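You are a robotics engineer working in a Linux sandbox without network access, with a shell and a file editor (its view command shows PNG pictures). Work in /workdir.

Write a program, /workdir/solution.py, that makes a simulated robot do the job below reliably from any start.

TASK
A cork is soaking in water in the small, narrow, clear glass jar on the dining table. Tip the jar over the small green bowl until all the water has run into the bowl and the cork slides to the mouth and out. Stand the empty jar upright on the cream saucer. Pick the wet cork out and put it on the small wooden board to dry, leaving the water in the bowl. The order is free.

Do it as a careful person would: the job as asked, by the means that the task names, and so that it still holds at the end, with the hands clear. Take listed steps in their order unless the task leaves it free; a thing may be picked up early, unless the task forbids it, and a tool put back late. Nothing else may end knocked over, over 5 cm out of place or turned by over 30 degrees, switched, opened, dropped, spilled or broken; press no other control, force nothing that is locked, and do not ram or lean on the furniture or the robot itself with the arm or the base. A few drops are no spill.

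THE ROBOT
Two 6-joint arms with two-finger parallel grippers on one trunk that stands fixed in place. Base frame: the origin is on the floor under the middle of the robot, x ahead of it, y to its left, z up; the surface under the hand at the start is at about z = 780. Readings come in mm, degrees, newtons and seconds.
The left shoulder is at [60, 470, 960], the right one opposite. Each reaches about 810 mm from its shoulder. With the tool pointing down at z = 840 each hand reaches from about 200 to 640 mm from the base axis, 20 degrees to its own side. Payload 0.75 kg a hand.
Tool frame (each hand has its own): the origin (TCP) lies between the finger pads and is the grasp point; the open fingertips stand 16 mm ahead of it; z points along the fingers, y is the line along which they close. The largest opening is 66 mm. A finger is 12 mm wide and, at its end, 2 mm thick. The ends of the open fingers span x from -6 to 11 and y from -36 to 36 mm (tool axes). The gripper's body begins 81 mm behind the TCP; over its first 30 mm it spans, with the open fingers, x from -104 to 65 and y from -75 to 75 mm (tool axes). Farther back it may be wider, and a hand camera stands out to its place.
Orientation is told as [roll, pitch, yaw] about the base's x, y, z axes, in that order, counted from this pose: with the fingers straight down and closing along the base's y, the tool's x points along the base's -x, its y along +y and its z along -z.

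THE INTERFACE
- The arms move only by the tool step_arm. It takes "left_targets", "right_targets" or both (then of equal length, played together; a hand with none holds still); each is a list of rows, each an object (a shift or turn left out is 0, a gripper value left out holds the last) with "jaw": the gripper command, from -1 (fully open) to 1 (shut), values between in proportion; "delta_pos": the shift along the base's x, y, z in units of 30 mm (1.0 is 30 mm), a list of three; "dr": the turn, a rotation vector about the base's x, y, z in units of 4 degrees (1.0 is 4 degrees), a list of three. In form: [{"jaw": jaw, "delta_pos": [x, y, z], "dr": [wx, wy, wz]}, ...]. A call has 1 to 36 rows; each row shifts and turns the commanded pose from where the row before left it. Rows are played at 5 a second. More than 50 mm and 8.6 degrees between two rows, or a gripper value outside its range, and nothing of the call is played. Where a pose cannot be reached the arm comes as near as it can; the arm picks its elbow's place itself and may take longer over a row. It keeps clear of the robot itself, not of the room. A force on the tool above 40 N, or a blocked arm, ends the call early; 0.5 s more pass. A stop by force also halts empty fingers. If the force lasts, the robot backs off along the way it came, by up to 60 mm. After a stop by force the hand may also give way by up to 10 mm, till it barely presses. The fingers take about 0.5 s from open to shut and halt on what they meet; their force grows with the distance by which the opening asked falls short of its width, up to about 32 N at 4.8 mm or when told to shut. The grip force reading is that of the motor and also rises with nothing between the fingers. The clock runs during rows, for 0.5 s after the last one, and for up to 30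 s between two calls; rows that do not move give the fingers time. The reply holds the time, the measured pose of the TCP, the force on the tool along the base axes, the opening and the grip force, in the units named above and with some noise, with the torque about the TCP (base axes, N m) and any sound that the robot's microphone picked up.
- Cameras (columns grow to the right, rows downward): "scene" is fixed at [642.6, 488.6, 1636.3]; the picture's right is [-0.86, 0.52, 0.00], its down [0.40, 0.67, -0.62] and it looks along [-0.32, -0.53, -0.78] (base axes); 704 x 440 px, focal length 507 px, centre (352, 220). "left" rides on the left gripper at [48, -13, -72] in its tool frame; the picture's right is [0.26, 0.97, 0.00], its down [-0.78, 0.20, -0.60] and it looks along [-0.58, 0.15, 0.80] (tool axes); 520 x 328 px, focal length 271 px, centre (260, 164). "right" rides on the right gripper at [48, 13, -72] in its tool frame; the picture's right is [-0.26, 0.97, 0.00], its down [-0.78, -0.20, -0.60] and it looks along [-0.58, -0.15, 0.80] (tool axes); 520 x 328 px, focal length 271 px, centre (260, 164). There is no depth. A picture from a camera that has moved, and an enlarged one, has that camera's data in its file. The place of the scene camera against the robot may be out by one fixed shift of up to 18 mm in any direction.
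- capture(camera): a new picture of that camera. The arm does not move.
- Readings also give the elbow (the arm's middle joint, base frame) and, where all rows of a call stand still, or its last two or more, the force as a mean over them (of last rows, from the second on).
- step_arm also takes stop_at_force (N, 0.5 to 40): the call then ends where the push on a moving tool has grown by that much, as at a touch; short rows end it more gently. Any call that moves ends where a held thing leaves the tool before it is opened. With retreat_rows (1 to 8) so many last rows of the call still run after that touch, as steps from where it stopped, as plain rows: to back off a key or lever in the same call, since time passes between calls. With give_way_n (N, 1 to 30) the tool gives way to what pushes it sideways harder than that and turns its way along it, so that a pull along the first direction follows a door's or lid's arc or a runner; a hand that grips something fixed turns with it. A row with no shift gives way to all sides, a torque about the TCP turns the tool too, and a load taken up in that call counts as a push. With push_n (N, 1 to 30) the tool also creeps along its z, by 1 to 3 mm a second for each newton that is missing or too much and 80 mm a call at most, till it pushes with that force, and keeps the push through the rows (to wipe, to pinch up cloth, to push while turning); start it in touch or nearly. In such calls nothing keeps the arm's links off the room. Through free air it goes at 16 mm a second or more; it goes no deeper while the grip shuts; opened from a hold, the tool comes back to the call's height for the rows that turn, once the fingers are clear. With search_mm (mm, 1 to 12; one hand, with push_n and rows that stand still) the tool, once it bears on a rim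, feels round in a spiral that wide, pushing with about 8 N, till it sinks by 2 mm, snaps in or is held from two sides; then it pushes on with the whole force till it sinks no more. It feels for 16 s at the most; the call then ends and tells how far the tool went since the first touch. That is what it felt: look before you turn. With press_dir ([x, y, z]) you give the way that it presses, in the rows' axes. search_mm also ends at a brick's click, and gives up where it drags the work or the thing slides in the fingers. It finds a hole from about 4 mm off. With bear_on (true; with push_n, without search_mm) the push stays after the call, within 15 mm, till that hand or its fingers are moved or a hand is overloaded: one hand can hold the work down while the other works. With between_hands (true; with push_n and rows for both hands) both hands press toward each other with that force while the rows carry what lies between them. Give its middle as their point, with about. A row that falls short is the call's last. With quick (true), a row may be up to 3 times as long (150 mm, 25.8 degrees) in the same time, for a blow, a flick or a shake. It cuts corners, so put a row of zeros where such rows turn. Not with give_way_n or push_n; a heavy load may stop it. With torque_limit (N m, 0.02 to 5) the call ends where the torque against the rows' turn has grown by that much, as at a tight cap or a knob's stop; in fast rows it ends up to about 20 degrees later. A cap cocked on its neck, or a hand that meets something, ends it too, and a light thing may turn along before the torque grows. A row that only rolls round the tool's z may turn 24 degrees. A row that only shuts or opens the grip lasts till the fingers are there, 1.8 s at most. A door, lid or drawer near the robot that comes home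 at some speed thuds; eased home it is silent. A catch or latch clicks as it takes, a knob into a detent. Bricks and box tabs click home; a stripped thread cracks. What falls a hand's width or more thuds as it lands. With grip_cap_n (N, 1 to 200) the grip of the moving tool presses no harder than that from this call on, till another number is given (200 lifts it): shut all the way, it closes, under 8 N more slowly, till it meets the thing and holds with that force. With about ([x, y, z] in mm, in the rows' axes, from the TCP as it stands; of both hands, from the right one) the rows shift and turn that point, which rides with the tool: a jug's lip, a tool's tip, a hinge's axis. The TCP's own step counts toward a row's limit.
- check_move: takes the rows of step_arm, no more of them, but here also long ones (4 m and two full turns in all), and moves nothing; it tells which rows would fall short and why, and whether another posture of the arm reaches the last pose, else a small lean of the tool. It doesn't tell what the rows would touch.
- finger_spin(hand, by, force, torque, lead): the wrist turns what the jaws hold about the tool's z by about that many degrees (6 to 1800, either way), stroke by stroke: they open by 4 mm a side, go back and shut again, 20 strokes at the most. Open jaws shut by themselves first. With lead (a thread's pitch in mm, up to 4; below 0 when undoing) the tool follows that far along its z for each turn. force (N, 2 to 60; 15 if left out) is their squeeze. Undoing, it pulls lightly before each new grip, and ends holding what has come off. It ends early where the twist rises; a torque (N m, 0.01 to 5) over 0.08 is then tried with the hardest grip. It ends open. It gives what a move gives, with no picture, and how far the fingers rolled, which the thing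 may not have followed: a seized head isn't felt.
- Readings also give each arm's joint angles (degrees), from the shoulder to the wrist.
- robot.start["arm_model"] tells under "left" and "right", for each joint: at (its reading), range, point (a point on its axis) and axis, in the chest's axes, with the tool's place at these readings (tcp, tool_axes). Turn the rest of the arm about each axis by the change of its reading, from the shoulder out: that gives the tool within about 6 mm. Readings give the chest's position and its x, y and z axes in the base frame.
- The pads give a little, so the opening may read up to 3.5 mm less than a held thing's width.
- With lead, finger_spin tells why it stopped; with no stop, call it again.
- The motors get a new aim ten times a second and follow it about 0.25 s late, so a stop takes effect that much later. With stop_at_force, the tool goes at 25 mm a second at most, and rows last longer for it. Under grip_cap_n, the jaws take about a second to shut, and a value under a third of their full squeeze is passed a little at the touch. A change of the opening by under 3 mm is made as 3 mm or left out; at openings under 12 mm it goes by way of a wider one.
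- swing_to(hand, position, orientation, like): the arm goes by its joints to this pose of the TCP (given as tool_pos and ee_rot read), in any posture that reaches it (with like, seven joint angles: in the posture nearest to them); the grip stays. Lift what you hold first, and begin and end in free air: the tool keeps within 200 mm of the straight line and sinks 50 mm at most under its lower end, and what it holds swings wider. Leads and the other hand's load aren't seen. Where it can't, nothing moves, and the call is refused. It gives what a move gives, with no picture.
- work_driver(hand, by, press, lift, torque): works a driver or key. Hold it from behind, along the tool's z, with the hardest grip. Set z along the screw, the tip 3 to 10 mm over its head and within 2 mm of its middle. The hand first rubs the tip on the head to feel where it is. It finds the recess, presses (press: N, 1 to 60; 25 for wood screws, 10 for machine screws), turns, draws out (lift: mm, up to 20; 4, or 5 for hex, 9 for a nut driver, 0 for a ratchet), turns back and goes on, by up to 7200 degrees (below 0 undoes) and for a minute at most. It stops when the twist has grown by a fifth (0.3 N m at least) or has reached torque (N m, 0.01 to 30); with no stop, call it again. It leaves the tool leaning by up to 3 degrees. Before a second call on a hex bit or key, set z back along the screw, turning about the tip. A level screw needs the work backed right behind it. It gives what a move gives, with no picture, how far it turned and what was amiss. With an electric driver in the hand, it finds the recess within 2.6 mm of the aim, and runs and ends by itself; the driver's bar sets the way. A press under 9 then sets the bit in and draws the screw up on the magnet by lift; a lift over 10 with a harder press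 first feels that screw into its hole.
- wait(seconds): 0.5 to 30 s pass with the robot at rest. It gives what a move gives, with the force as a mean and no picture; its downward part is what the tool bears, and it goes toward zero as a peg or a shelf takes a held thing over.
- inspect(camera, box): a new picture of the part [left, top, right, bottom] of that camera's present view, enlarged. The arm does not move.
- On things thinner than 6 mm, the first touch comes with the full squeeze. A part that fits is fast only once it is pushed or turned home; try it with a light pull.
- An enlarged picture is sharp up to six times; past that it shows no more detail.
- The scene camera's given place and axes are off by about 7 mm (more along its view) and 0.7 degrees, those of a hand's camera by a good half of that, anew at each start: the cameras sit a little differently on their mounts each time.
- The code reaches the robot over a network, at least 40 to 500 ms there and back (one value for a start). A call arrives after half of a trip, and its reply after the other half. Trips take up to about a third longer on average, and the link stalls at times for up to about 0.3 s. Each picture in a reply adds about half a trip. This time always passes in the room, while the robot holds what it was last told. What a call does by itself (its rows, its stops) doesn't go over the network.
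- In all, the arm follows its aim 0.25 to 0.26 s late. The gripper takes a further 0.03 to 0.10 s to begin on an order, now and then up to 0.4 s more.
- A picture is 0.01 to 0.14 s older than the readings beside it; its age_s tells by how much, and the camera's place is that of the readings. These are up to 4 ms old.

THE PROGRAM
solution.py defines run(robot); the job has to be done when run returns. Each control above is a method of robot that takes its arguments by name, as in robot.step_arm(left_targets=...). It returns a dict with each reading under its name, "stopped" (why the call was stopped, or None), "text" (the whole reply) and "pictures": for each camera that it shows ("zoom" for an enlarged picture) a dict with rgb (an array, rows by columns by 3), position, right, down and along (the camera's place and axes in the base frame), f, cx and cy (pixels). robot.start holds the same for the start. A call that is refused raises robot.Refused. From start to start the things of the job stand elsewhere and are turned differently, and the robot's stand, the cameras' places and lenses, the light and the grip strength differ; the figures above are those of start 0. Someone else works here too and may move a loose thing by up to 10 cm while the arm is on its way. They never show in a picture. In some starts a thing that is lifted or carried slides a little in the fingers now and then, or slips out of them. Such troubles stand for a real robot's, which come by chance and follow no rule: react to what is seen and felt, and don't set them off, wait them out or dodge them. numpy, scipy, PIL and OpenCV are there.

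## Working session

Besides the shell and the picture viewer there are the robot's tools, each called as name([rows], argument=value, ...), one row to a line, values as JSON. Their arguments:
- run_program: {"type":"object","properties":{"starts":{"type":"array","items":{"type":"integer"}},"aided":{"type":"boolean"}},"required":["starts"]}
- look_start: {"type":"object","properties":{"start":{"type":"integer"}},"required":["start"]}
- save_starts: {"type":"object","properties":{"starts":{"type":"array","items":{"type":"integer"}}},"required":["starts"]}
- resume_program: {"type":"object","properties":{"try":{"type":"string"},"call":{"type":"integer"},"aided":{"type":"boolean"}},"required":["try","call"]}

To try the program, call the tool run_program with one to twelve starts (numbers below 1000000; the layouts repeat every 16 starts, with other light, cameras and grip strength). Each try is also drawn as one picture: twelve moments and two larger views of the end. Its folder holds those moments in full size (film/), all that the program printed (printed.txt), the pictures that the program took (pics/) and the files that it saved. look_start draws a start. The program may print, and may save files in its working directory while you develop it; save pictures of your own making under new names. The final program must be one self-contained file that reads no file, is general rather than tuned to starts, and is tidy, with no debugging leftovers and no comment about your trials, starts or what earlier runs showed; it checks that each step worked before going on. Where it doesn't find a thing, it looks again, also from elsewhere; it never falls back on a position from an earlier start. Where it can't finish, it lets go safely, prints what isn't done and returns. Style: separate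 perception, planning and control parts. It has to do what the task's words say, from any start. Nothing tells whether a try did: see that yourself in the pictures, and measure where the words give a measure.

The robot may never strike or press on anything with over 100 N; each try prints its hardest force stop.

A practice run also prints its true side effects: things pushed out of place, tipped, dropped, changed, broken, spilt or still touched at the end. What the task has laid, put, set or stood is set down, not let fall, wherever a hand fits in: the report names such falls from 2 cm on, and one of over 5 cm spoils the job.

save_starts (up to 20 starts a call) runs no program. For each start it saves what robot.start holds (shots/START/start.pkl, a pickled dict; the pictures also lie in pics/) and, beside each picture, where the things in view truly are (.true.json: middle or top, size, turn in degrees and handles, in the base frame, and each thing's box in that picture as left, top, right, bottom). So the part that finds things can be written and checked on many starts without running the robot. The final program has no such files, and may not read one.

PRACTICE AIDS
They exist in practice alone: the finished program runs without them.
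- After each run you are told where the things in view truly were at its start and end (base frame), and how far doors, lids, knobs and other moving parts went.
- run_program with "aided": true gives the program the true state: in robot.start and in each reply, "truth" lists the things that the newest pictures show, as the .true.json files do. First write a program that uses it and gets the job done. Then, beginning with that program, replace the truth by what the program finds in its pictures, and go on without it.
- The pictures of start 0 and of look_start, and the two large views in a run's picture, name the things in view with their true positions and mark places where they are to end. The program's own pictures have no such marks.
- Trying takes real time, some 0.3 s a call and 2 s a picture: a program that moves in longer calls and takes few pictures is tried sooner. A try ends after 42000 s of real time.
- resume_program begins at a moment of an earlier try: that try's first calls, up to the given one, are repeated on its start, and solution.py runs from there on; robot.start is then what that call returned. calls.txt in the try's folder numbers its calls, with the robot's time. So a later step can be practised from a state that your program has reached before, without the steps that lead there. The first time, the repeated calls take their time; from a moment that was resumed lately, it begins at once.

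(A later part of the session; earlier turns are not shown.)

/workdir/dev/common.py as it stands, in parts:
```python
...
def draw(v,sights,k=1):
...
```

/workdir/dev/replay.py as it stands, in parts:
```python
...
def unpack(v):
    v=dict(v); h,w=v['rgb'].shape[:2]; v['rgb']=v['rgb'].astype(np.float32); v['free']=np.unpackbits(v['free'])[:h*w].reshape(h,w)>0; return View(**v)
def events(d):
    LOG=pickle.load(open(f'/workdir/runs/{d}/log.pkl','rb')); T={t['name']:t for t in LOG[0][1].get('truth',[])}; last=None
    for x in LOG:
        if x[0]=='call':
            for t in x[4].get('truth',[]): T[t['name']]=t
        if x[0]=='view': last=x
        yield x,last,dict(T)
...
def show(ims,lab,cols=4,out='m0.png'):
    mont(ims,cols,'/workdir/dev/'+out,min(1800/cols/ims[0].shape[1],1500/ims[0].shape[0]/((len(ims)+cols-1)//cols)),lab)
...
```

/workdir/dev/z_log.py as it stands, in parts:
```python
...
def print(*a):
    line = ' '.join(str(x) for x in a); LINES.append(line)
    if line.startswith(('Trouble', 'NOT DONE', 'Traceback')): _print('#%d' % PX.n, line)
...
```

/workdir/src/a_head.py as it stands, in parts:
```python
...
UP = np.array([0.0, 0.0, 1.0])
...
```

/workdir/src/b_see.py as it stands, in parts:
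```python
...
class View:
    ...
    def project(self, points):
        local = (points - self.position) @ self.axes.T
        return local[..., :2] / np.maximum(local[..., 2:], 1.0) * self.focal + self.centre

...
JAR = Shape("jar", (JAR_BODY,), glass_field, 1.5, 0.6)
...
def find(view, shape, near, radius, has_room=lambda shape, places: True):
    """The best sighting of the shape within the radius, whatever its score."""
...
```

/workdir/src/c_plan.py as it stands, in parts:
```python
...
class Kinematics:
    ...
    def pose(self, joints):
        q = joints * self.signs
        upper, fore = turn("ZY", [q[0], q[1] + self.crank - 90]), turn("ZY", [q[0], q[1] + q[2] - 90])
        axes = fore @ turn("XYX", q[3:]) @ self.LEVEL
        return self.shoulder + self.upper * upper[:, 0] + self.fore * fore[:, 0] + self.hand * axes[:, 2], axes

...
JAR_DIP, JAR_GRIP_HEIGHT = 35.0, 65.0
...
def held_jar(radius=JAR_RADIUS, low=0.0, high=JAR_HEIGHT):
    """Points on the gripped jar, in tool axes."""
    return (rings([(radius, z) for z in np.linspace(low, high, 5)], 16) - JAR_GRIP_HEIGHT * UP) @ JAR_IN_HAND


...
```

```bash
cd /workdir/dev; cat inhand.py; python inhand.py jar $(cd ../runs; ls -d 005* 010* 011* 015* 016*) 2>&1 | cut -c1-260
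```

```text
"""where the held thing is in the (read) tool frame, call by call"""
from common import *
for d in sys.argv[2:]:
    LOG=pickle.load(open(f'/workdir/runs/{d}/log.pkl','rb')); side,name=('left','glass jar') if sys.argv[1]=='jar' else ('right','cork'); out=[]
    for x in LOG:
        if x[0]=='call' and side+'_tool_pos' in x[4] and 10<x[4][side+'_gripper_width']<(55 if side=='left' else 27):
            r=x[4]; T={t['name']:t for t in r.get('truth',[])}
            if name in T:
                A=gt.rot_of(r[side+'_ee_rot']); 
                if side=='left': A=A@JAR_IN_HAND.T
                v=A.T@(T[name]['centre']-np.array(r[side+'_tool_pos'])); out.append('#%d(%.0f %.0f %.0f t%d w%.1f)'%(x[1],*v,T[name]['tilt'],r[side+'_gripper_width']))
    print(d,' '.join(out))
005_start16 #9(6 5 -24 t1 w47.3) #10(7 7 -20 t1 w47.3) #11(7 7 -20 t4 w47.0) #13(7 7 -20 t2 w47.0) #16(9 1 -18 t39 w47.0) #18(8 1 -20 t84 w47.0) #19(9 -1 -20 t135 w47.0) #20(9 6 -20 t7 w46.7) #22(9 6 -18 t7 w46.7) #23(9 6 -26 t10 w47.0) #25(9 5 -27 t9 w47.0) #
005_start18 #10(1 -0 -17 t1 w47.5) #11(-1 -2 -17 t2 w47.5) #12(-1 -3 -17 t2 w47.5) #14(-1 -3 -17 t1 w47.5) #17(-4 -4 -20 t42 w47.1) #19(-4 -5 -21 t89 w47.1) #20(-6 -2 -24 t141 w47.1) #21(-2 -3 -18 t5 w46.8) #23(-2 -3 -18 t5 w46.8) #24(-2 -3 -19 t6 w46.8) #26(-
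005_start19 #9(2 1 -20 t0 w47.3) #22(-1 0 -23 t0 w47.3) #34(2 -1 -22 t1 w49.0) #46(3 -0 -22 t0 w49.6) #47(2 0 -22 t1 w49.6) #48(3 0 -22 t0 w49.6) #50(3 0 -22 t1 w49.6) #53(2 -1 -22 t39 w49.6) #55(2 -1 -23 t85 w49.6) #56(2 -0 -24 t139 w49.6) #57(-2 2 -20 t1 w47
005_start21 #10(1 -14 -25 t0 w47.3) #11(-1 -13 -27 t2 w47.3) #12(-0 -12 -27 t0 w47.3) #14(-0 -13 -28 t0 w47.3) #17(-4 -7 -36 t39 w47.3) #19(-5 2 -40 t82 w47.3) #20(5 16 -31 t125 w46.9) #21(6 -13 -36 t15 w47.3) #23(4 -13 -35 t16 w47.3) #25(6 -13 -34 t16 w47.3) 
005_start23 #10(-7 -22 -20 t0 w46.9) #11(-14 -23 -27 t3 w46.9) #12(-13 -23 -28 t3 w46.9) #14(-15 -22 -29 t4 w46.9) #17(-24 -10 -41 t40 w46.9) #19(-26 -2 -44 t88 w46.9) #20(-21 16 -38 t145 w46.9) #21(-13 -23 -29 t1 w46.9) #23(-13 -22 -29 t1 w46.9) #24(-10 -23 -
005_start24 #9(-1 6 -24 t0 w47.4) #10(1 4 -22 t0 w47.4) #11(-0 4 -22 t1 w47.4) #13(0 4 -22 t1 w47.4) #16(1 1 -21 t41 w47.4) #18(2 -1 -20 t87 w47.4) #19(-0 -6 -23 t137 w47.4) #20(1 3 -22 t2 w47.4) #22(0 5 -22 t2 w47.0) #24(0 6 -23 t1 w47.0) #26(-0 6 -23 t0 w47.
005_start25 #9(1 6 -22 t0 w47.1) #10(3 6 -22 t1 w47.1) #11(5 5 -22 t4 w46.9) #13(4 6 -23 t4 w46.9) #16(8 6 -22 t38 w46.9) #18(11 0 -19 t81 w46.9) #19(7 -8 -23 t129 w46.9) #20(6 6 -25 t10 w46.9) #22(6 6 -26 t9 w46.9) #23(7 4 -33 t13 w46.9) #25(7 5 -32 t11 w46.9
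005_start27 #10(-4 9 -12 t0 w46.5) #11(-1 9 -10 t0 w46.5) #12(0 9 -8 t1 w46.5) #14(-0 9 -9 t1 w46.5) #17(3 5 -4 t39 w46.5) #19(5 1 -0 t85 w46.5) #20(2 -7 -4 t137 w46.5) #21(-0 9 -8 t2 w46.5) #23(-0 9 -9 t1 w46.5) #24(-1 8 -10 t1 w46.5) #26(-2 8 -10 t1 w46.5) #
005_start28 #10(-1 -9 -16 t0 w46.8) #11(-1 -6 -16 t1 w46.8) #12(-0 -6 -18 t1 w46.8) #14(-0 -5 -18 t0 w46.8) #17(-2 -0 -20 t38 w46.8) #19(-2 8 -19 t84 w46.8) #20(3 12 -9 t135 w46.8) #21(-0 -5 -17 t1 w46.8) #23(-1 -5 -17 t1 w46.8) #24(-1 -8 -15 t2 w46.8) #26(-1 
005_start29 #10(-1 6 -17 t1 w47.3) #11(-2 2 -18 t1 w47.3) #12(-3 1 -19 t2 w47.0) #14(-3 1 -19 t2 w47.0) #17(-2 1 -18 t41 w47.0) #19(-0 -5 -16 t88 w47.0) #20(-7 -12 -25 t140 w47.0) #21(-2 1 -20 t3 w47.0) #23(-2 1 -19 t3 w47.0) #24(1 1 -26 t10 w46.8) #26(1 4 -27
005_start30 #10(-2 27 -21 t0 w46.9) #11(3 26 -15 t1 w46.9)
005_start31 #10(-3 -0 -22 t1 w46.7) #11(-3 -1 -21 t1 w46.7) #12(-3 -0 -21 t1 w46.7) #14(-4 0 -22 t1 w46.7) #17(-4 1 -22 t39 w46.7) #19(-3 2 -21 t85 w46.7) #20(-3 2 -21 t138 w46.7) #21(-3 0 -22 t1 w46.7) #23(-3 -0 -21 t1 w46.7) #25(-3 -0 -21 t1 w46.7) #27(-3 -1
010_start17 #13(2 -15 -18 t0 w46.8) #14(3 -15 -17 t0 w46.8) #16(4 -13 -18 t1 w46.8) #18(9 13 -7 t114 w46.8) #19(1 20 -16 t140 w46.8) #20(3 -14 -18 t1 w46.8) #22(3 -14 -17 t3 w46.8) #27(2 -15 -18 t2 w46.8) #29(3 -16 -18 t2 w46.8) #30(2 -15 -17 t2 w46.8) #31(2 -
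010_start18 #13(-2 5 -19 t1 w47.1) #14(-2 5 -20 t1 w47.1) #16(-2 5 -18 t1 w47.1) #18(-2 5 -19 t1 w47.1) #19(-6 -1 -25 t114 w46.9) #20(-4 -5 -24 t139 w46.9) #21(-2 5 -19 t1 w46.9) #23(-3 6 -20 t1 w46.9) #28(-2 6 -20 t1 w46.9) #30(-2 5 -20 t1 w46.9) #31(-1 5 -20
010_start19 #13(-1 0 -20 t0 w46.9) #14(-0 0 -19 t1 w47.3) #16(-1 0 -20 t0 w47.3) #18(-1 -0 -19 t0 w47.3) #19(-1 1 -21 t112 w46.9) #20(-1 0 -20 t138 w46.9) #21(-0 -0 -20 t1 w46.9) #23(-1 -0 -20 t0 w46.9) #28(-0 1 -20 t0 w46.9) #30(-1 0 -20 t0 w46.9) #31(-0 -0 -
010_start20 #13(-1 13 -19 t0 w47.0) #14(-1 13 -19 t1 w47.0) #16(-1 12 -18 t1 w47.0) #18(-1 11 -18 t2 w47.0) #20(-8 -11 -29 t112 w46.8) #21(-3 -18 -22 t138 w46.8) #22(-1 11 -18 t1 w46.8) #24(-1 13 -18 t2 w46.8) #28(-1 13 -18 t1 w46.8) #30(-1 13 -19 t1 w46.8) #3
010_start22 #12(-2 8 -17 t1 w47.0) #13(-3 9 -17 t1 w47.0) #15(-3 8 -17 t1 w47.0) #17(-8 -5 -27 t111 w47.0) #18(-3 -11 -22 t132 w46.8) #19(0 9 -16 t8 w46.8) #21(-0 10 -17 t8 w46.8) #26(0 9 -16 t8 w46.8) #28(1 9 -16 t8 w46.8) #29(1 10 -16 t8 w46.8) #30(1 10 -16 
010_start23 #14(-14 9 -20 t0 w46.5) #15(-16 10 -21 t1 w46.5) #17(-13 8 -20 t2 w46.2) #19(-12 7 -19 t2 w46.2) #21(-19 2 -31 t108 w45.8) #22(-20 -3 -33 t132 w45.8) #23(-9 7 -21 t11 w45.8) #25(-10 12 -20 t12 w45.8) #29(-10 10 -20 t12 w45.8) #31(-9 10 -20 t12 w45.
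010_start24 #17(-1 3 -24 t1 w46.6) #18(-1 3 -24 t1 w46.6) #20(-2 2 -23 t1 w46.6) #22(-1 2 -23 t1 w46.6) #23(-3 -1 -24 t92 w46.6) #24(0 -4 -21 t138 w46.6) #25(-2 2 -25 t45 w46.6) #26(-0 2 -22 t1 w46.6) #28(-1 2 -23 t0 w46.6) #33(-2 2 -24 t1 w46.6) #35(-1 4 -24 
010_start25 #12(-4 8 -13 t0 w46.5) #13(-3 6 -14 t1 w46.5) #15(-1 6 -14 t0 w46.5) #17(-1 -5 -16 t112 w46.5) #18(3 -6 -10 t135 w46.5) #19(-1 5 -12 t3 w46.5) #21(-3 6 -11 t3 w46.5) #26(-4 6 -11 t2 w46.5) #28(-4 6 -10 t2 w46.5) #29(-3 6 -11 t2 w46.5) #30(-3 6 -10 
010_start26 #12(-5 -10 -14 t1 w46.8) #13(-4 -9 -14 t1 w46.8) #15(-2 -10 -14 t1 w46.8) #17(-3 11 -10 t115 w46.8) #18(-8 13 -17 t141 w46.8) #19(-3 -9 -14 t1 w46.8) #21(-4 -8 -14 t1 w46.8) #25(-4 -8 -14 t1 w46.8) #27(-4 -8 -14 t1 w46.8) #29(-4 -9 -14 t1 w46.8) #3
010_start28 #13(-1 -7 -22 t1 w47.2) #14(-1 -6 -21 t2 w47.2) #16(-1 -6 -23 t1 w47.2) #18(3 5 -15 t114 w47.2) #19(-1 10 -20 t139 w47.2) #20(-1 -6 -22 t2 w47.2) #22(-1 -7 -21 t0 w47.2) #26(-1 -7 -20 t1 w47.2) #28(-1 -7 -20 t1 w47.2) #30(-1 -7 -21 t1 w47.2) #31(-2
010_start29 #13(-3 14 -21 t1 w47.0) #14(-4 14 -22 t1 w47.0) #16(-4 13 -20 t1 w47.0) #18(-3 12 -19 t1 w47.0) #19(-8 -12 -28 t112 w46.8) #20(-2 -18 -21 t137 w46.8) #21(-1 12 -21 t8 w46.8) #23(-0 14 -26 t10 w46.8) #27(-0 14 -26 t11 w46.8) #29(-0 14 -25 t11 w46.8)
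010_start30 #13(9 8 -23 t0 w47.5) #14(10 7 -22 t1 w47.5) #16(7 8 -22 t1 w47.5) #18(7 8 -21 t2 w47.5) #19(8 -13 -26 t110 w47.3) #20(16 -17 -16 t133 w47.3) #21(9 8 -21 t1 w47.3) #23(9 7 -24 t1 w47.3) #28(8 6 -24 t0 w47.3) #30(8 8 -24 t1 w47.3) #31(8 9 -24 t1 w47
011_start200 #12(1 3 -20 t1 w46.7) #13(1 2 -19 t1 w46.7) #14(1 2 -19 t1 w46.7) #16(1 2 -18 t1 w46.7) #17(-1 -3 -20 t106 w46.7) #18(2 -5 -17 t136 w46.7) #19(1 2 -19 t7 w46.7) #20(2 2 -19 t4 w46.7) #21(1 3 -22 t6 w46.7) #24(2 3 -22 t6 w46.7) #26(2 3 -22 t6 w46.7
011_start201 #12(0 7 -23 t0 w46.8) #13(1 7 -23 t1 w46.8) #14(-1 6 -23 t0 w46.8) #16(-0 -7 -26 t108 w46.8) #17(3 -9 -21 t137 w46.8) #18(-0 6 -23 t0 w46.8) #19(-0 6 -23 t1 w46.8) #23(0 6 -23 t0 w46.8) #25(0 7 -22 t1 w46.8) #26(0 6 -22 t1 w46.8) #27(0 6 -22 t1 w4
011_start202 #12(-5 -11 -15 t1 w46.8) #13(-5 -9 -13 t1 w46.8) #14(-2 -10 -14 t1 w46.8) #16(-3 11 -10 t113 w46.8) #17(-8 13 -17 t140 w46.8) #18(-1 -10 -15 t5 w46.8) #19(-3 -9 -15 t5 w46.8) #23(-3 -8 -15 t5 w46.8) #25(-3 -8 -15 t5 w46.8) #26(-3 -10 -15 t5 w46.8)
011_start203 #12(6 1 -19 t0 w47.1) #13(6 0 -18 t1 w47.1) #14(6 -0 -17 t1 w47.1) #16(9 -3 -16 t112 w47.1) #17(11 -2 -13 t136 w47.1) #18(6 -0 -17 t2 w47.1) #19(5 -1 -18 t0 w47.1) #23(6 -1 -18 t1 w47.1) #25(6 0 -18 t1 w47.1) #26(6 0 -18 t1 w47.1) #27(6 0 -18 t1 w
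011_start204 #13(0 -7 -21 t1 w47.7) #14(0 -7 -22 t1 w47.7) #15(1 -6 -22 t1 w47.7) #17(4 5 -15 t114 w47.5) #18(0 10 -18 t139 w47.5) #19(-1 -6 -22 t3 w47.0) #20(0 -7 -21 t1 w47.0) #23(-0 -7 -20 t2 w47.0) #25(-0 -7 -21 t2 w47.0) #27(0 -7 -21 t2 w47.0) #28(-0 -7 -
011_start205 #13(-1 14 -23 t0 w47.1) #14(-1 13 -23 t1 w47.1) #15(-0 12 -22 t1 w47.1) #17(-1 13 -21 t1 w47.1) #18(-6 -13 -30 t112 w46.8) #19(-0 -19 -22 t138 w46.8) #20(-1 12 -22 t1 w46.8) #21(-0 14 -22 t1 w46.8) #25(-1 14 -22 t0 w46.8) #27(0 15 -22 t0 w46.8) #2
011_start206 #12(5 8 -24 t0 w47.2) #13(6 7 -22 t1 w47.2) #14(4 8 -23 t1 w47.2) #16(3 -12 -28 t106 w47.2) #17(12 -17 -17 t133 w47.2) #18(4 8 -22 t4 w46.8) #19(4 7 -25 t3 w46.8) #23(4 6 -25 t2 w46.8) #25(4 6 -24 t2 w46.8) #26(3 7 -25 t2 w46.8) #27(3 8 -25 t2 w46
011_start207 #13(1 1 -22 t0 w47.1) #14(2 1 -21 t1 w47.1) #15(2 1 -21 t1 w47.1) #17(1 -1 -21 t113 w46.8) #18(2 -1 -21 t139 w46.8) #19(2 1 -21 t2 w46.8) #20(2 1 -21 t2 w46.8) #24(2 1 -21 t2 w46.8) #26(2 1 -20 t2 w46.8) #27(2 1 -20 t1 w46.8) #28(3 1 -20 t1 w46.8)
011_start208 #12(2 -8 -9 t0 w46.9) #13(2 -9 -8 t1 w46.9) #14(2 -6 -9 t0 w46.9) #16(3 -7 -9 t0 w46.9) #17(6 3 -4 t112 w46.5) #18(3 6 -7 t137 w46.5) #19(3 -7 -8 t1 w46.5) #20(2 -9 -11 t3 w46.5) #24(3 -8 -10 t3 w46.5) #26(3 -8 -11 t2 w46.5) #27(2 -8 -11 t2 w46.5)
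011_start209 #13(2 -15 -19 t1 w47.1) #14(2 -15 -18 t1 w47.1) #15(3 -14 -19 t2 w47.1) #17(10 14 -8 t114 w47.1) #18(2 20 -17 t140 w47.1) #19(3 -14 -19 t2 w47.1) #20(2 -15 -18 t1 w47.1) #24(2 -15 -18 t0 w47.1) #26(1 -16 -18 t0 w47.1) #27(2 -16 -19 t1 w47.1) #28(2
011_start210 #12(-1 4 -18 t1 w46.9) #13(-2 5 -17 t1 w46.9) #14(-1 4 -17 t1 w46.9) #16(-1 4 -17 t1 w46.9) #17(-5 -2 -24 t109 w46.8) #18(-3 -5 -22 t135 w46.8) #19(-0 4 -17 t5 w46.8) #20(-1 6 -18 t5 w46.8) #23(-1 5 -18 t5 w46.8) #25(-1 5 -18 t5 w46.8) #27(-1 5 -1
011_start211 #13(-1 -0 -13 t1 w46.8) #14(-1 0 -13 t1 w46.8) #15(-1 0 -13 t1 w46.8) #17(-1 0 -13 t1 w46.8) #18(-1 1 -14 t113 w46.8) #19(-2 1 -14 t138 w46.8) #20(-0 -0 -13 t3 w46.8) #21(0 0 -14 t3 w46.8) #24(-0 0 -13 t2 w46.8) #26(0 0 -13 t3 w46.8) #28(0 1 -14 t
015_start201 #12(-1 7 -23 t1 w46.8) #13(-1 7 -23 t1 w46.8) #14(1 7 -23 t0 w46.8) #16(2 -6 -26 t112 w46.8) #17(5 -6 -21 t137 w46.8) #18(1 6 -23 t1 w46.8) #19(-1 6 -22 t1 w46.8) #23(-1 7 -23 t1 w46.8) #25(-1 6 -23 t1 w46.8) #26(-0 7 -22 t1 w46.8) #27(-0 7 -22 t1
015_start207 #12(1 -0 -21 t0 w47.1) #13(2 0 -20 t1 w47.1) #14(1 0 -21 t2 w47.1) #16(2 -0 -20 t112 w47.1) #17(2 -0 -19 t137 w47.1) #18(2 0 -21 t2 w47.1) #19(2 1 -21 t2 w47.1) #23(2 1 -21 t2 w47.1) #25(1 0 -21 t1 w47.1) #26(3 1 -22 t3 w46.8) #27(3 1 -21 t3 w46.8
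015_start400 #19(5 -8 -17 t0 w47.1) #20(5 -9 -15 t1 w46.9) #21(5 -7 -16 t1 w46.9) #23(8 3 -11 t111 w46.9) #24(7 7 -14 t137 w46.9) #25(6 -7 -16 t1 w46.9) #26(4 -8 -16 t0 w46.9) #30(5 -8 -16 t1 w46.9) #32(5 -8 -17 t0 w46.9) #33(5 -8 -17 t0 w46.9) #34(4 -8 -17 t0
015_start401 #12(-4 -15 -22 t1 w47.0) #13(-4 -14 -21 t2 w47.0) #14(-3 -14 -22 t1 w47.0) #16(-3 -13 -23 t1 w47.0) #17(3 14 -12 t114 w46.6) #18(-5 20 -20 t140 w46.6) #19(-3 -14 -22 t2 w46.6) #20(-5 -15 -20 t1 w46.6) #24(-5 -15 -21 t0 w46.6) #26(-5 -15 -21 t0 w46
015_start402 #13(0 5 -22 t0 w47.5) #14(-0 5 -22 t1 w47.5) #15(1 5 -21 t0 w47.5) #17(1 4 -21 t0 w47.5) #18(-5 -1 -27 t113 w47.4) #19(-3 -5 -26 t139 w47.4) #20(1 4 -21 t1 w47.4) #21(0 7 -22 t0 w47.4) #25(-0 6 -22 t0 w47.4) #27(0 6 -22 t0 w47.4) #28(1 6 -21 t0 w4
015_start403 #13(2 -0 -18 t0 w47.2) #14(2 0 -18 t1 w47.2) #15(3 0 -18 t0 w47.2) #17(3 -1 -18 t0 w47.2) #18(2 1 -19 t112 w47.2) #19(2 1 -19 t138 w47.2) #20(2 -0 -18 t1 w47.2) #21(3 0 -18 t0 w47.2) #25(3 0 -18 t0 w47.2) #27(2 -0 -19 t0 w47.2) #28(2 0 -19 t0 w47.
015_start404 #13(-0 13 -20 t0 w47.2) #14(0 13 -20 t0 w47.2) #15(-1 12 -19 t1 w47.2) #17(-0 12 -18 t1 w47.2) #18(-7 -11 -30 t112 w47.2) #19(-2 -18 -23 t138 w47.2) #20(1 12 -19 t3 w47.2) #21(2 13 -20 t4 w47.2) #24(1 13 -20 t4 w47.2) #26(2 13 -20 t4 w47.2) #28(2 
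015_start405 #13(-0 -8 -18 t1 w47.1) #14(-1 -6 -18 t1 w47.1) #15(0 -7 -19 t1 w47.1) #17(-0 10 -17 t115 w47.1) #18(-5 12 -23 t141 w47.1) #19(1 -7 -18 t2 w47.1) #20(-1 -6 -19 t1 w47.1) #23(-1 -6 -18 t1 w47.1) #25(-0 -7 -18 t1 w47.1) #27(-1 -8 -18 t1 w47.1) #28(-
015_start406 #13(-0 8 -17 t1 w47.1) #14(-1 9 -17 t1 w47.1) #15(-2 8 -17 t1 w47.1) #17(-8 -6 -26 t113 w47.1) #18(-4 -11 -23 t139 w47.1) #19(-1 8 -17 t1 w47.1) #20(-1 9 -18 t1 w47.1) #24(-1 10 -17 t1 w47.1) #26(-1 9 -18 t1 w47.1) #27(-1 9 -18 t1 w47.1) #28(-1 9 
015_start408 #12(3 3 -20 t1 w47.0) #13(4 2 -19 t2 w47.0) #14(4 3 -18 t1 w47.0) #16(4 3 -20 t3 w47.0) #17(2 0 -22 t82 w47.0) #18(5 -4 -18 t135 w46.7) #19(4 1 -21 t52 w46.7) #20(5 3 -19 t6 w46.7) #21(5 3 -21 t6 w46.7) #25(5 3 -20 t6 w46.7) #27(5 4 -21 t5 w46.7) 
015_start409 #12(-1 8 -21 t1 w46.9) #13(-1 7 -21 t1 w46.9) #14(2 5 -21 t1 w46.9) #16(5 -5 -24 t107 w46.5) #17(9 -5 -20 t129 w46.5) #18(7 6 -21 t12 w46.9) #19(7 6 -22 t12 w46.9) #20(4 6 -19 t13 w46.9) #24(4 7 -19 t11 w46.9) #26(4 7 -19 t11 w46.9) #27(4 6 -19 t1
015_start411 #26(4 0 -22 t0 w46.9) #27(4 -1 -21 t0 w46.9) #28(4 -1 -22 t1 w46.9) #30(7 -4 -19 t111 w46.8) #31(9 -2 -16 t133 w46.8) #32(5 -1 -21 t3 w46.8) #33(5 -1 -22 t4 w46.8) #37(6 -1 -21 t3 w46.8) #39(4 -0 -21 t3 w46.8) #40(5 0 -21 t3 w46.8) #41(5 0 -21 t3 
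016_start416 #13(4 -8 -14 t1 w47.0) #14(4 -8 -12 t1 w47.0) #15(4 -7 -13 t1 w47.0) #17(10 4 -9 t106 w46.7) #18(8 7 -12 t129 w46.7) #19(7 -7 -17 t11 w46.7) #20(7 -9 -18 t11 w46.7) #24(6 -9 -18 t11 w46.7) #26(6 -8 -18 t10 w46.7) #27(6 -8 -18 t10 w46.7) #28(7 -8 -
016_start418 #12(-3 5 -16 t1 w46.8) #13(-3 6 -16 t1 w46.8) #14(-2 4 -14 t1 w46.8) #16(-2 4 -15 t1 w46.8) #17(-7 -1 -22 t112 w46.8) #18(-6 -5 -21 t139 w46.8) #19(-2 5 -15 t1 w46.8) #20(-3 5 -16 t0 w46.8) #24(-2 6 -16 t1 w46.8) #26(-3 5 -16 t1 w46.8) #27(-3 6 -1
016_start421 #13(-2 -8 -18 t0 w47.0) #14(-2 -8 -17 t1 w47.0) #15(-1 -8 -19 t0 w47.0) #17(-1 10 -16 t114 w46.8) #18(-7 12 -23 t141 w46.8) #19(-0 -7 -18 t1 w46.8) #20(-2 -7 -17 t1 w46.8) #24(-2 -7 -17 t0 w46.8) #26(-2 -8 -17 t1 w46.8) #27(-3 -9 -18 t1 w46.8) #28
016_start423 #13(-8 9 -22 t1 w47.2) #14(-10 10 -23 t1 w47.2) #15(-8 8 -23 t1 w47.2) #17(-6 7 -20 t1 w47.2) #19(-17 3 -31 t115 w47.2) #20(-18 -4 -34 t142 w47.2) #21(-7 7 -20 t2 w47.2) #22(-8 11 -20 t1 w47.2) #25(-7 10 -20 t2 w47.2) #27(-7 10 -20 t2 w47.2) #29(-
016_start424 #13(-3 3 -16 t0 w46.5) #14(-2 2 -16 t0 w46.5) #15(-3 2 -15 t1 w46.5) #17(-3 -3 -16 t104 w46.5) #18(-1 -3 -13 t137 w46.5) #19(-3 2 -15 t9 w46.5) #20(-2 2 -15 t1 w46.5) #21(-2 2 -15 t1 w46.5) #25(-3 2 -15 t1 w46.5) #27(-3 3 -15 t1 w46.5) #28(-3 4 -1
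016_start425 #13(-1 8 -21 t1 w47.0) #14(-3 6 -51 t0 w47.5) #15(0 5 -51 t0 w47.3) #17(-2 6 -50 t0 w47.3) #18(-0 -7 -53 t111 w47.3) #19(10 -7 -49 t129 w47.3) #20(5 7 -57 t9 w47.3) #34(0 8 -26 t0 w48.1) #35(0 8 -26 t0 w48.1) #36(0 7 -26 t0 w48.1) #40(-0 7 -26 t1 
016_start427 #12(4 1 -22 t0 w46.9) #13(5 -0 -22 t1 w46.9) #14(5 -1 -22 t1 w46.9) #16(8 -3 -19 t109 w46.8) #17(10 -2 -17 t133 w46.8) #18(6 -1 -21 t4 w46.8) #19(6 -1 -26 t7 w46.8) #23(6 -1 -26 t8 w46.8) #25(6 -0 -25 t7 w46.8) #26(7 -0 -26 t7 w46.8) #27(6 -0 -26 
016_start428 #12(-1 -7 -19 t1 w47.5) #13(-0 -7 -18 t1 w47.7) #14(0 -7 -19 t1 w47.7) #16(0 -7 -20 t1 w47.7) #17(5 3 -11 t108 w47.5) #18(1 10 -16 t138 w47.5) #19(0 -8 -19 t1 w47.5) #20(1 -7 -19 t1 w47.5) #21(-1 -7 -18 t3 w46.8) #25(-1 -7 -18 t3 w46.8) #27(-1 -7 
```

```bash
cd /workdir/dev; cat t_held.py | head -30; cat > t_h3.py <<'E'
from replay import *
ims=[];lab=[]
for d in sys.argv[1:]:
    k=0
    for x,lv,T in events(d):
        if x[0]=='view' and x[2]=='left' and x[6]:
            v=unpack(x[3]); pose=x[4]
            pts=held_jar()@pose[1].T+v.pivot
            im=draw(v,[],1)
            for p in v.project(pts): cv2.circle(im,tuple(np.clip(p,-1e4,1e4).astype(int)),1,(255,0,255),-1)
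            ims.append(im); lab.append(f'{d} #{x[1]}'); k+=1
            if k>=1: break
show(ims,lab,3)
E
python t_h3.py 016_start425 016_start424 016_start427 016_start428 016_start416 016_start418 015_start409 015_start201 015_start400
```

```text
from replay import *
ims=[];lab=[]
for d in sys.argv[1:]:
    k=0
    for x,last,T in events(d):
        if x[0]=='view' and x[2]=='left' and x[6] and k<4:
            k+=1; v=unpack(x[3]); p,A=x[4]; im=np.clip((np.clip(v.rgb,0,255)/255)**.8*255,0,255).astype(np.uint8)
            for u in v.project(outline(v,held_jar()@A.T+v.pivot,40)[0]): cv2.circle(im,tuple(u.round().astype(int)),1,(255,0,255),-1)
            ims.append(im); lab.append(f'{d} #{x[1]} tilt {T["glass jar"]["tilt"]}')
show(ims,lab)
```

View /workdir/dev/m0.png

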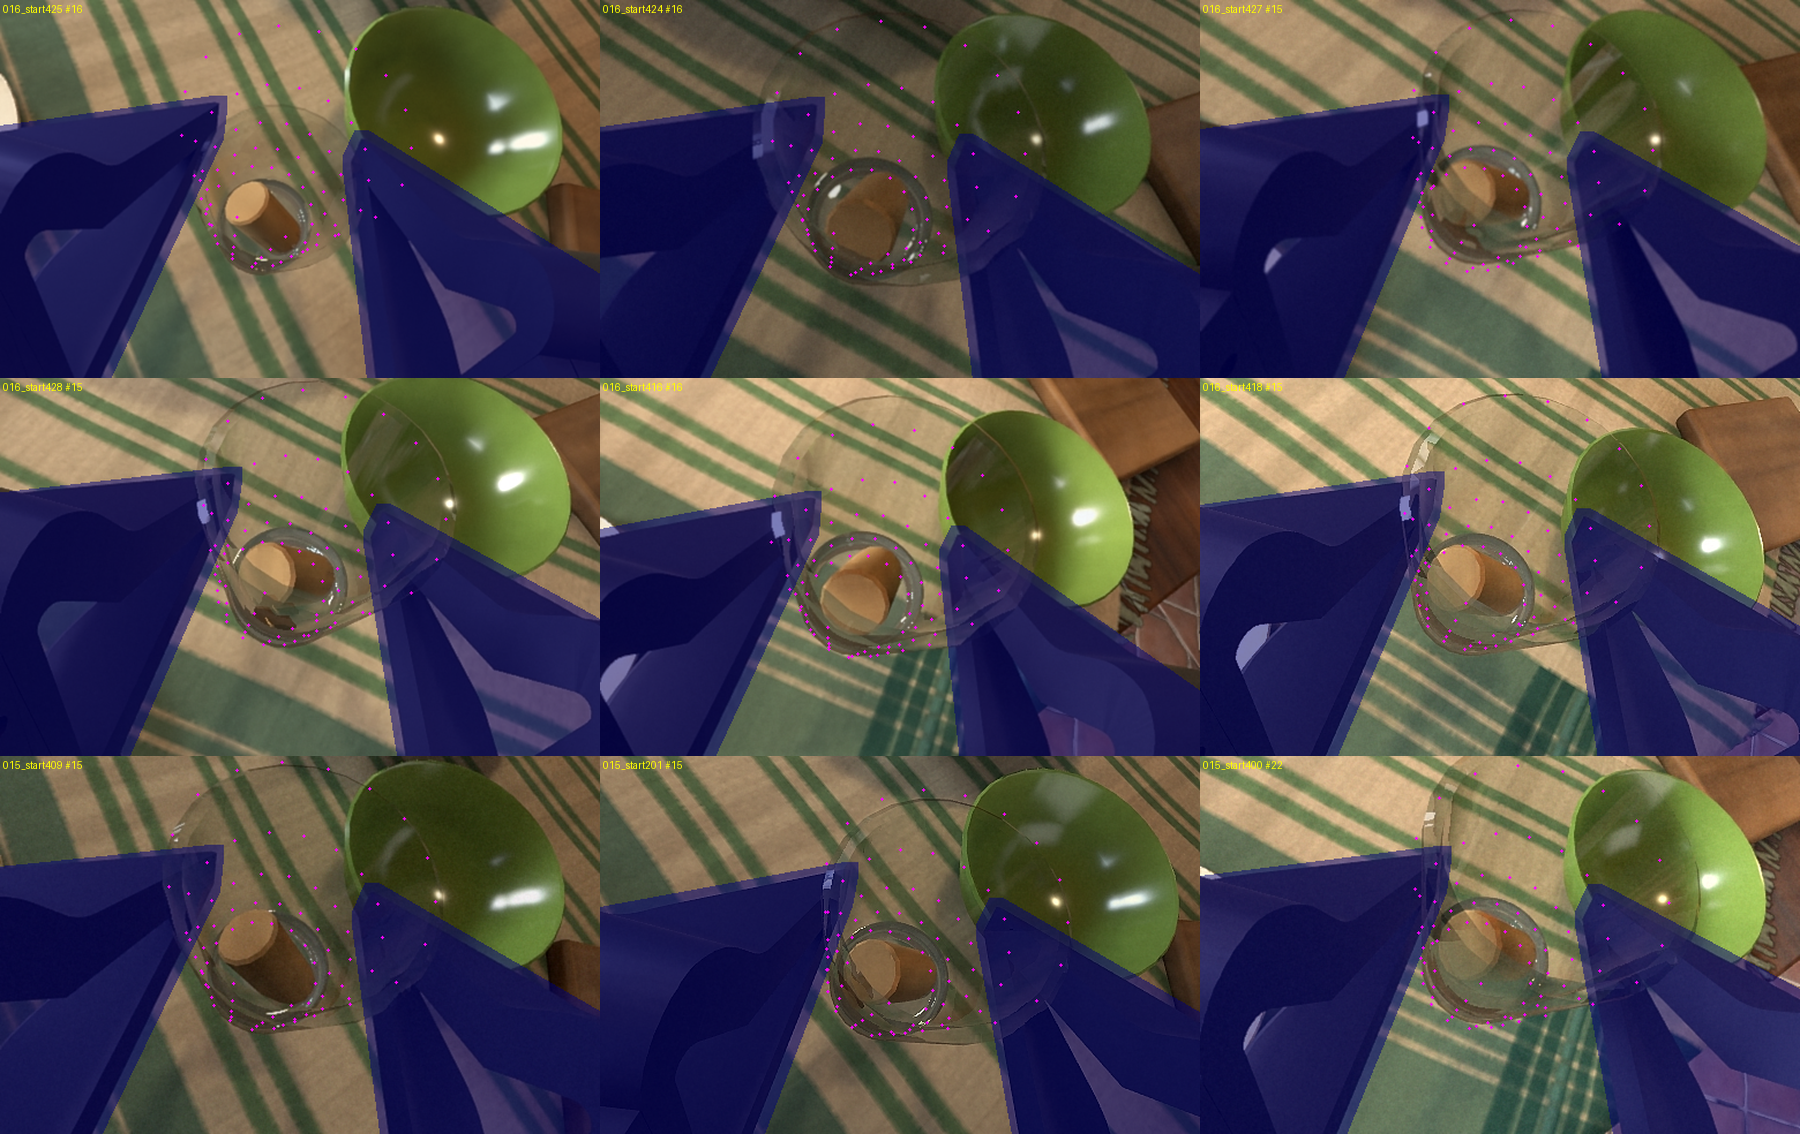

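```bash
cd /workdir/dev; cat > t_h4.py <<'E'
from replay import *
for d in sys.argv[1:]:
    for x,lv,T in events(d):
        if x[0]=='view' and x[2]=='left' and x[6]:
            v=unpack(x[3]); pose=x[4]; foot=v.pivot-JAR_GRIP_HEIGHT*UP
            out=[]
            for s in (0,15,30):
                f=find(v,JAR,foot-s*UP,8); out.append('%.2f z%5.1f'%(f.score,f.place[2]-foot[2]))
            print('%-13s'%d,' | '.join(out),' true %.0f'%(T['glass jar']['centre'][2]-47.5-foot[2])); break
E
python t_h4.py $(cd ../runs; ls -d 010* 011* 015* 016*)
```

```text
010_start17   0.53 z  1.6 | 0.45 z-12.1 | 0.45 z-29.4  true 1
010_start18   0.82 z -0.7 | 0.49 z-15.7 | 0.46 z-29.7  true -3
010_start19   0.91 z  0.8 | 0.52 z-18.1 | 0.60 z-29.1  true -3
010_start20   0.81 z  1.0 | 0.51 z-12.8 | 0.57 z-28.7  true -1
010_start22   0.87 z  0.9 | 0.53 z-17.4 | 0.48 z-31.6  true 1
010_start23   0.42 z -1.6 | 0.60 z-14.0 | 0.58 z-32.4  true -4
010_start24   0.78 z -1.7 | 0.43 z-13.8 | 0.53 z-31.2  true -8
010_start25   0.30 z  0.1 | 0.38 z-16.1 | 0.44 z-27.4  true 5
010_start26   0.45 z  0.6 | 0.31 z-13.6 | 0.39 z-30.8  true 3
010_start28   0.95 z -0.1 | 0.48 z-15.4 | 0.30 z-30.9  true -5
010_start29   0.50 z -1.0 | 0.46 z-15.4 | 0.58 z-28.6  true -3
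010_start30   0.62 z -0.8 | 0.41 z-12.5 | 0.54 z-27.9  true -4
011_start200  0.75 z  0.7 | 0.47 z-12.7 | 0.44 z-25.1  true -2
011_start201  0.76 z  0.1 | 0.66 z-14.6 | 0.58 z-30.0  true -7
011_start202  0.69 z  0.5 | 0.70 z-14.1 | 0.52 z-28.5  true 3
011_start203  0.36 z -0.1 | 0.49 z-14.7 | 0.43 z-26.8  true 1
011_start204  0.72 z  0.2 | 0.57 z-13.3 | 0.47 z-29.7  true -5
011_start205  0.79 z -0.4 | 0.42 z-15.6 | 0.50 z-32.2  true -3
011_start206  0.68 z -0.3 | 0.45 z-14.8 | 0.61 z-29.9  true -7
011_start207  0.88 z  0.2 | 0.56 z-14.5 | 0.64 z-27.5  true -4
011_start208  0.53 z  2.9 | 0.42 z-15.1 | 0.50 z-25.2  true 8
011_start209  0.83 z  1.9 | 0.62 z-14.2 | 0.61 z-29.8  true -2
011_start210  0.72 z  1.9 | 0.55 z-12.2 | 0.55 z-30.2  true 0
011_start211  0.50 z -0.6 | 0.57 z-16.2 | 0.55 z-27.4  true 4
015_start201  0.49 z  1.1 | 0.58 z-15.7 | 0.51 z-28.3  true -7
015_start207  0.90 z  0.7 | 0.44 z-14.3 | 0.65 z-27.7  true -3
015_start400  0.59 z  1.1 | 0.41 z-15.2 | 0.42 z-28.4  true 2
015_start401  0.82 z -0.9 | 0.53 z-16.5 | 0.49 z-30.0  true -6
015_start402  0.92 z -2.6 | 0.50 z-14.4 | 0.50 z-28.4  true -5
015_start403  0.77 z  0.0 | 0.56 z-16.2 | 0.60 z-30.5  true -1
015_start404  0.85 z  0.1 | 0.55 z-15.3 | 0.54 z-32.3  true -1
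015_start405  0.91 z -0.5 | 0.62 z-16.3 | 0.69 z-28.7  true -1
015_start406  0.84 z  0.6 | 0.64 z-13.3 | 0.52 z-26.9  true 1
015_start408  0.60 z -0.2 | 0.35 z-15.1 | 0.34 z-31.1  true -1
015_start409  0.56 z -0.4 | 0.57 z-17.1 | 0.51 z-28.1  true -5
015_start411  0.57 z  0.0 | 0.44 z-13.8 | 0.40 z-28.8  true -4
016_start416  0.51 z  0.1 | 0.48 z-13.6 | 0.46 z-25.1  true 4
016_start418  0.63 z  0.1 | 0.55 z-14.7 | 0.51 z-30.4  true 2
016_start421  0.89 z -0.6 | 0.48 z-14.9 | 0.63 z-26.9  true -1
016_start423  0.51 z -0.5 | 0.69 z-13.3 | 0.54 z-29.7  true -5
016_start424  0.47 z  1.1 | 0.55 z-15.9 | 0.50 z-29.6  true 3
016_start425  0.43 z -0.7 | 0.56 z-16.0 | 0.95 z-27.4  true -34
016_start427  0.59 z -0.2 | 0.42 z-12.7 | 0.48 z-27.7  true -3
016_start428  0.37 z  0.9 | 0.54 z-12.9 | 0.32 z-29.3  true -2
```

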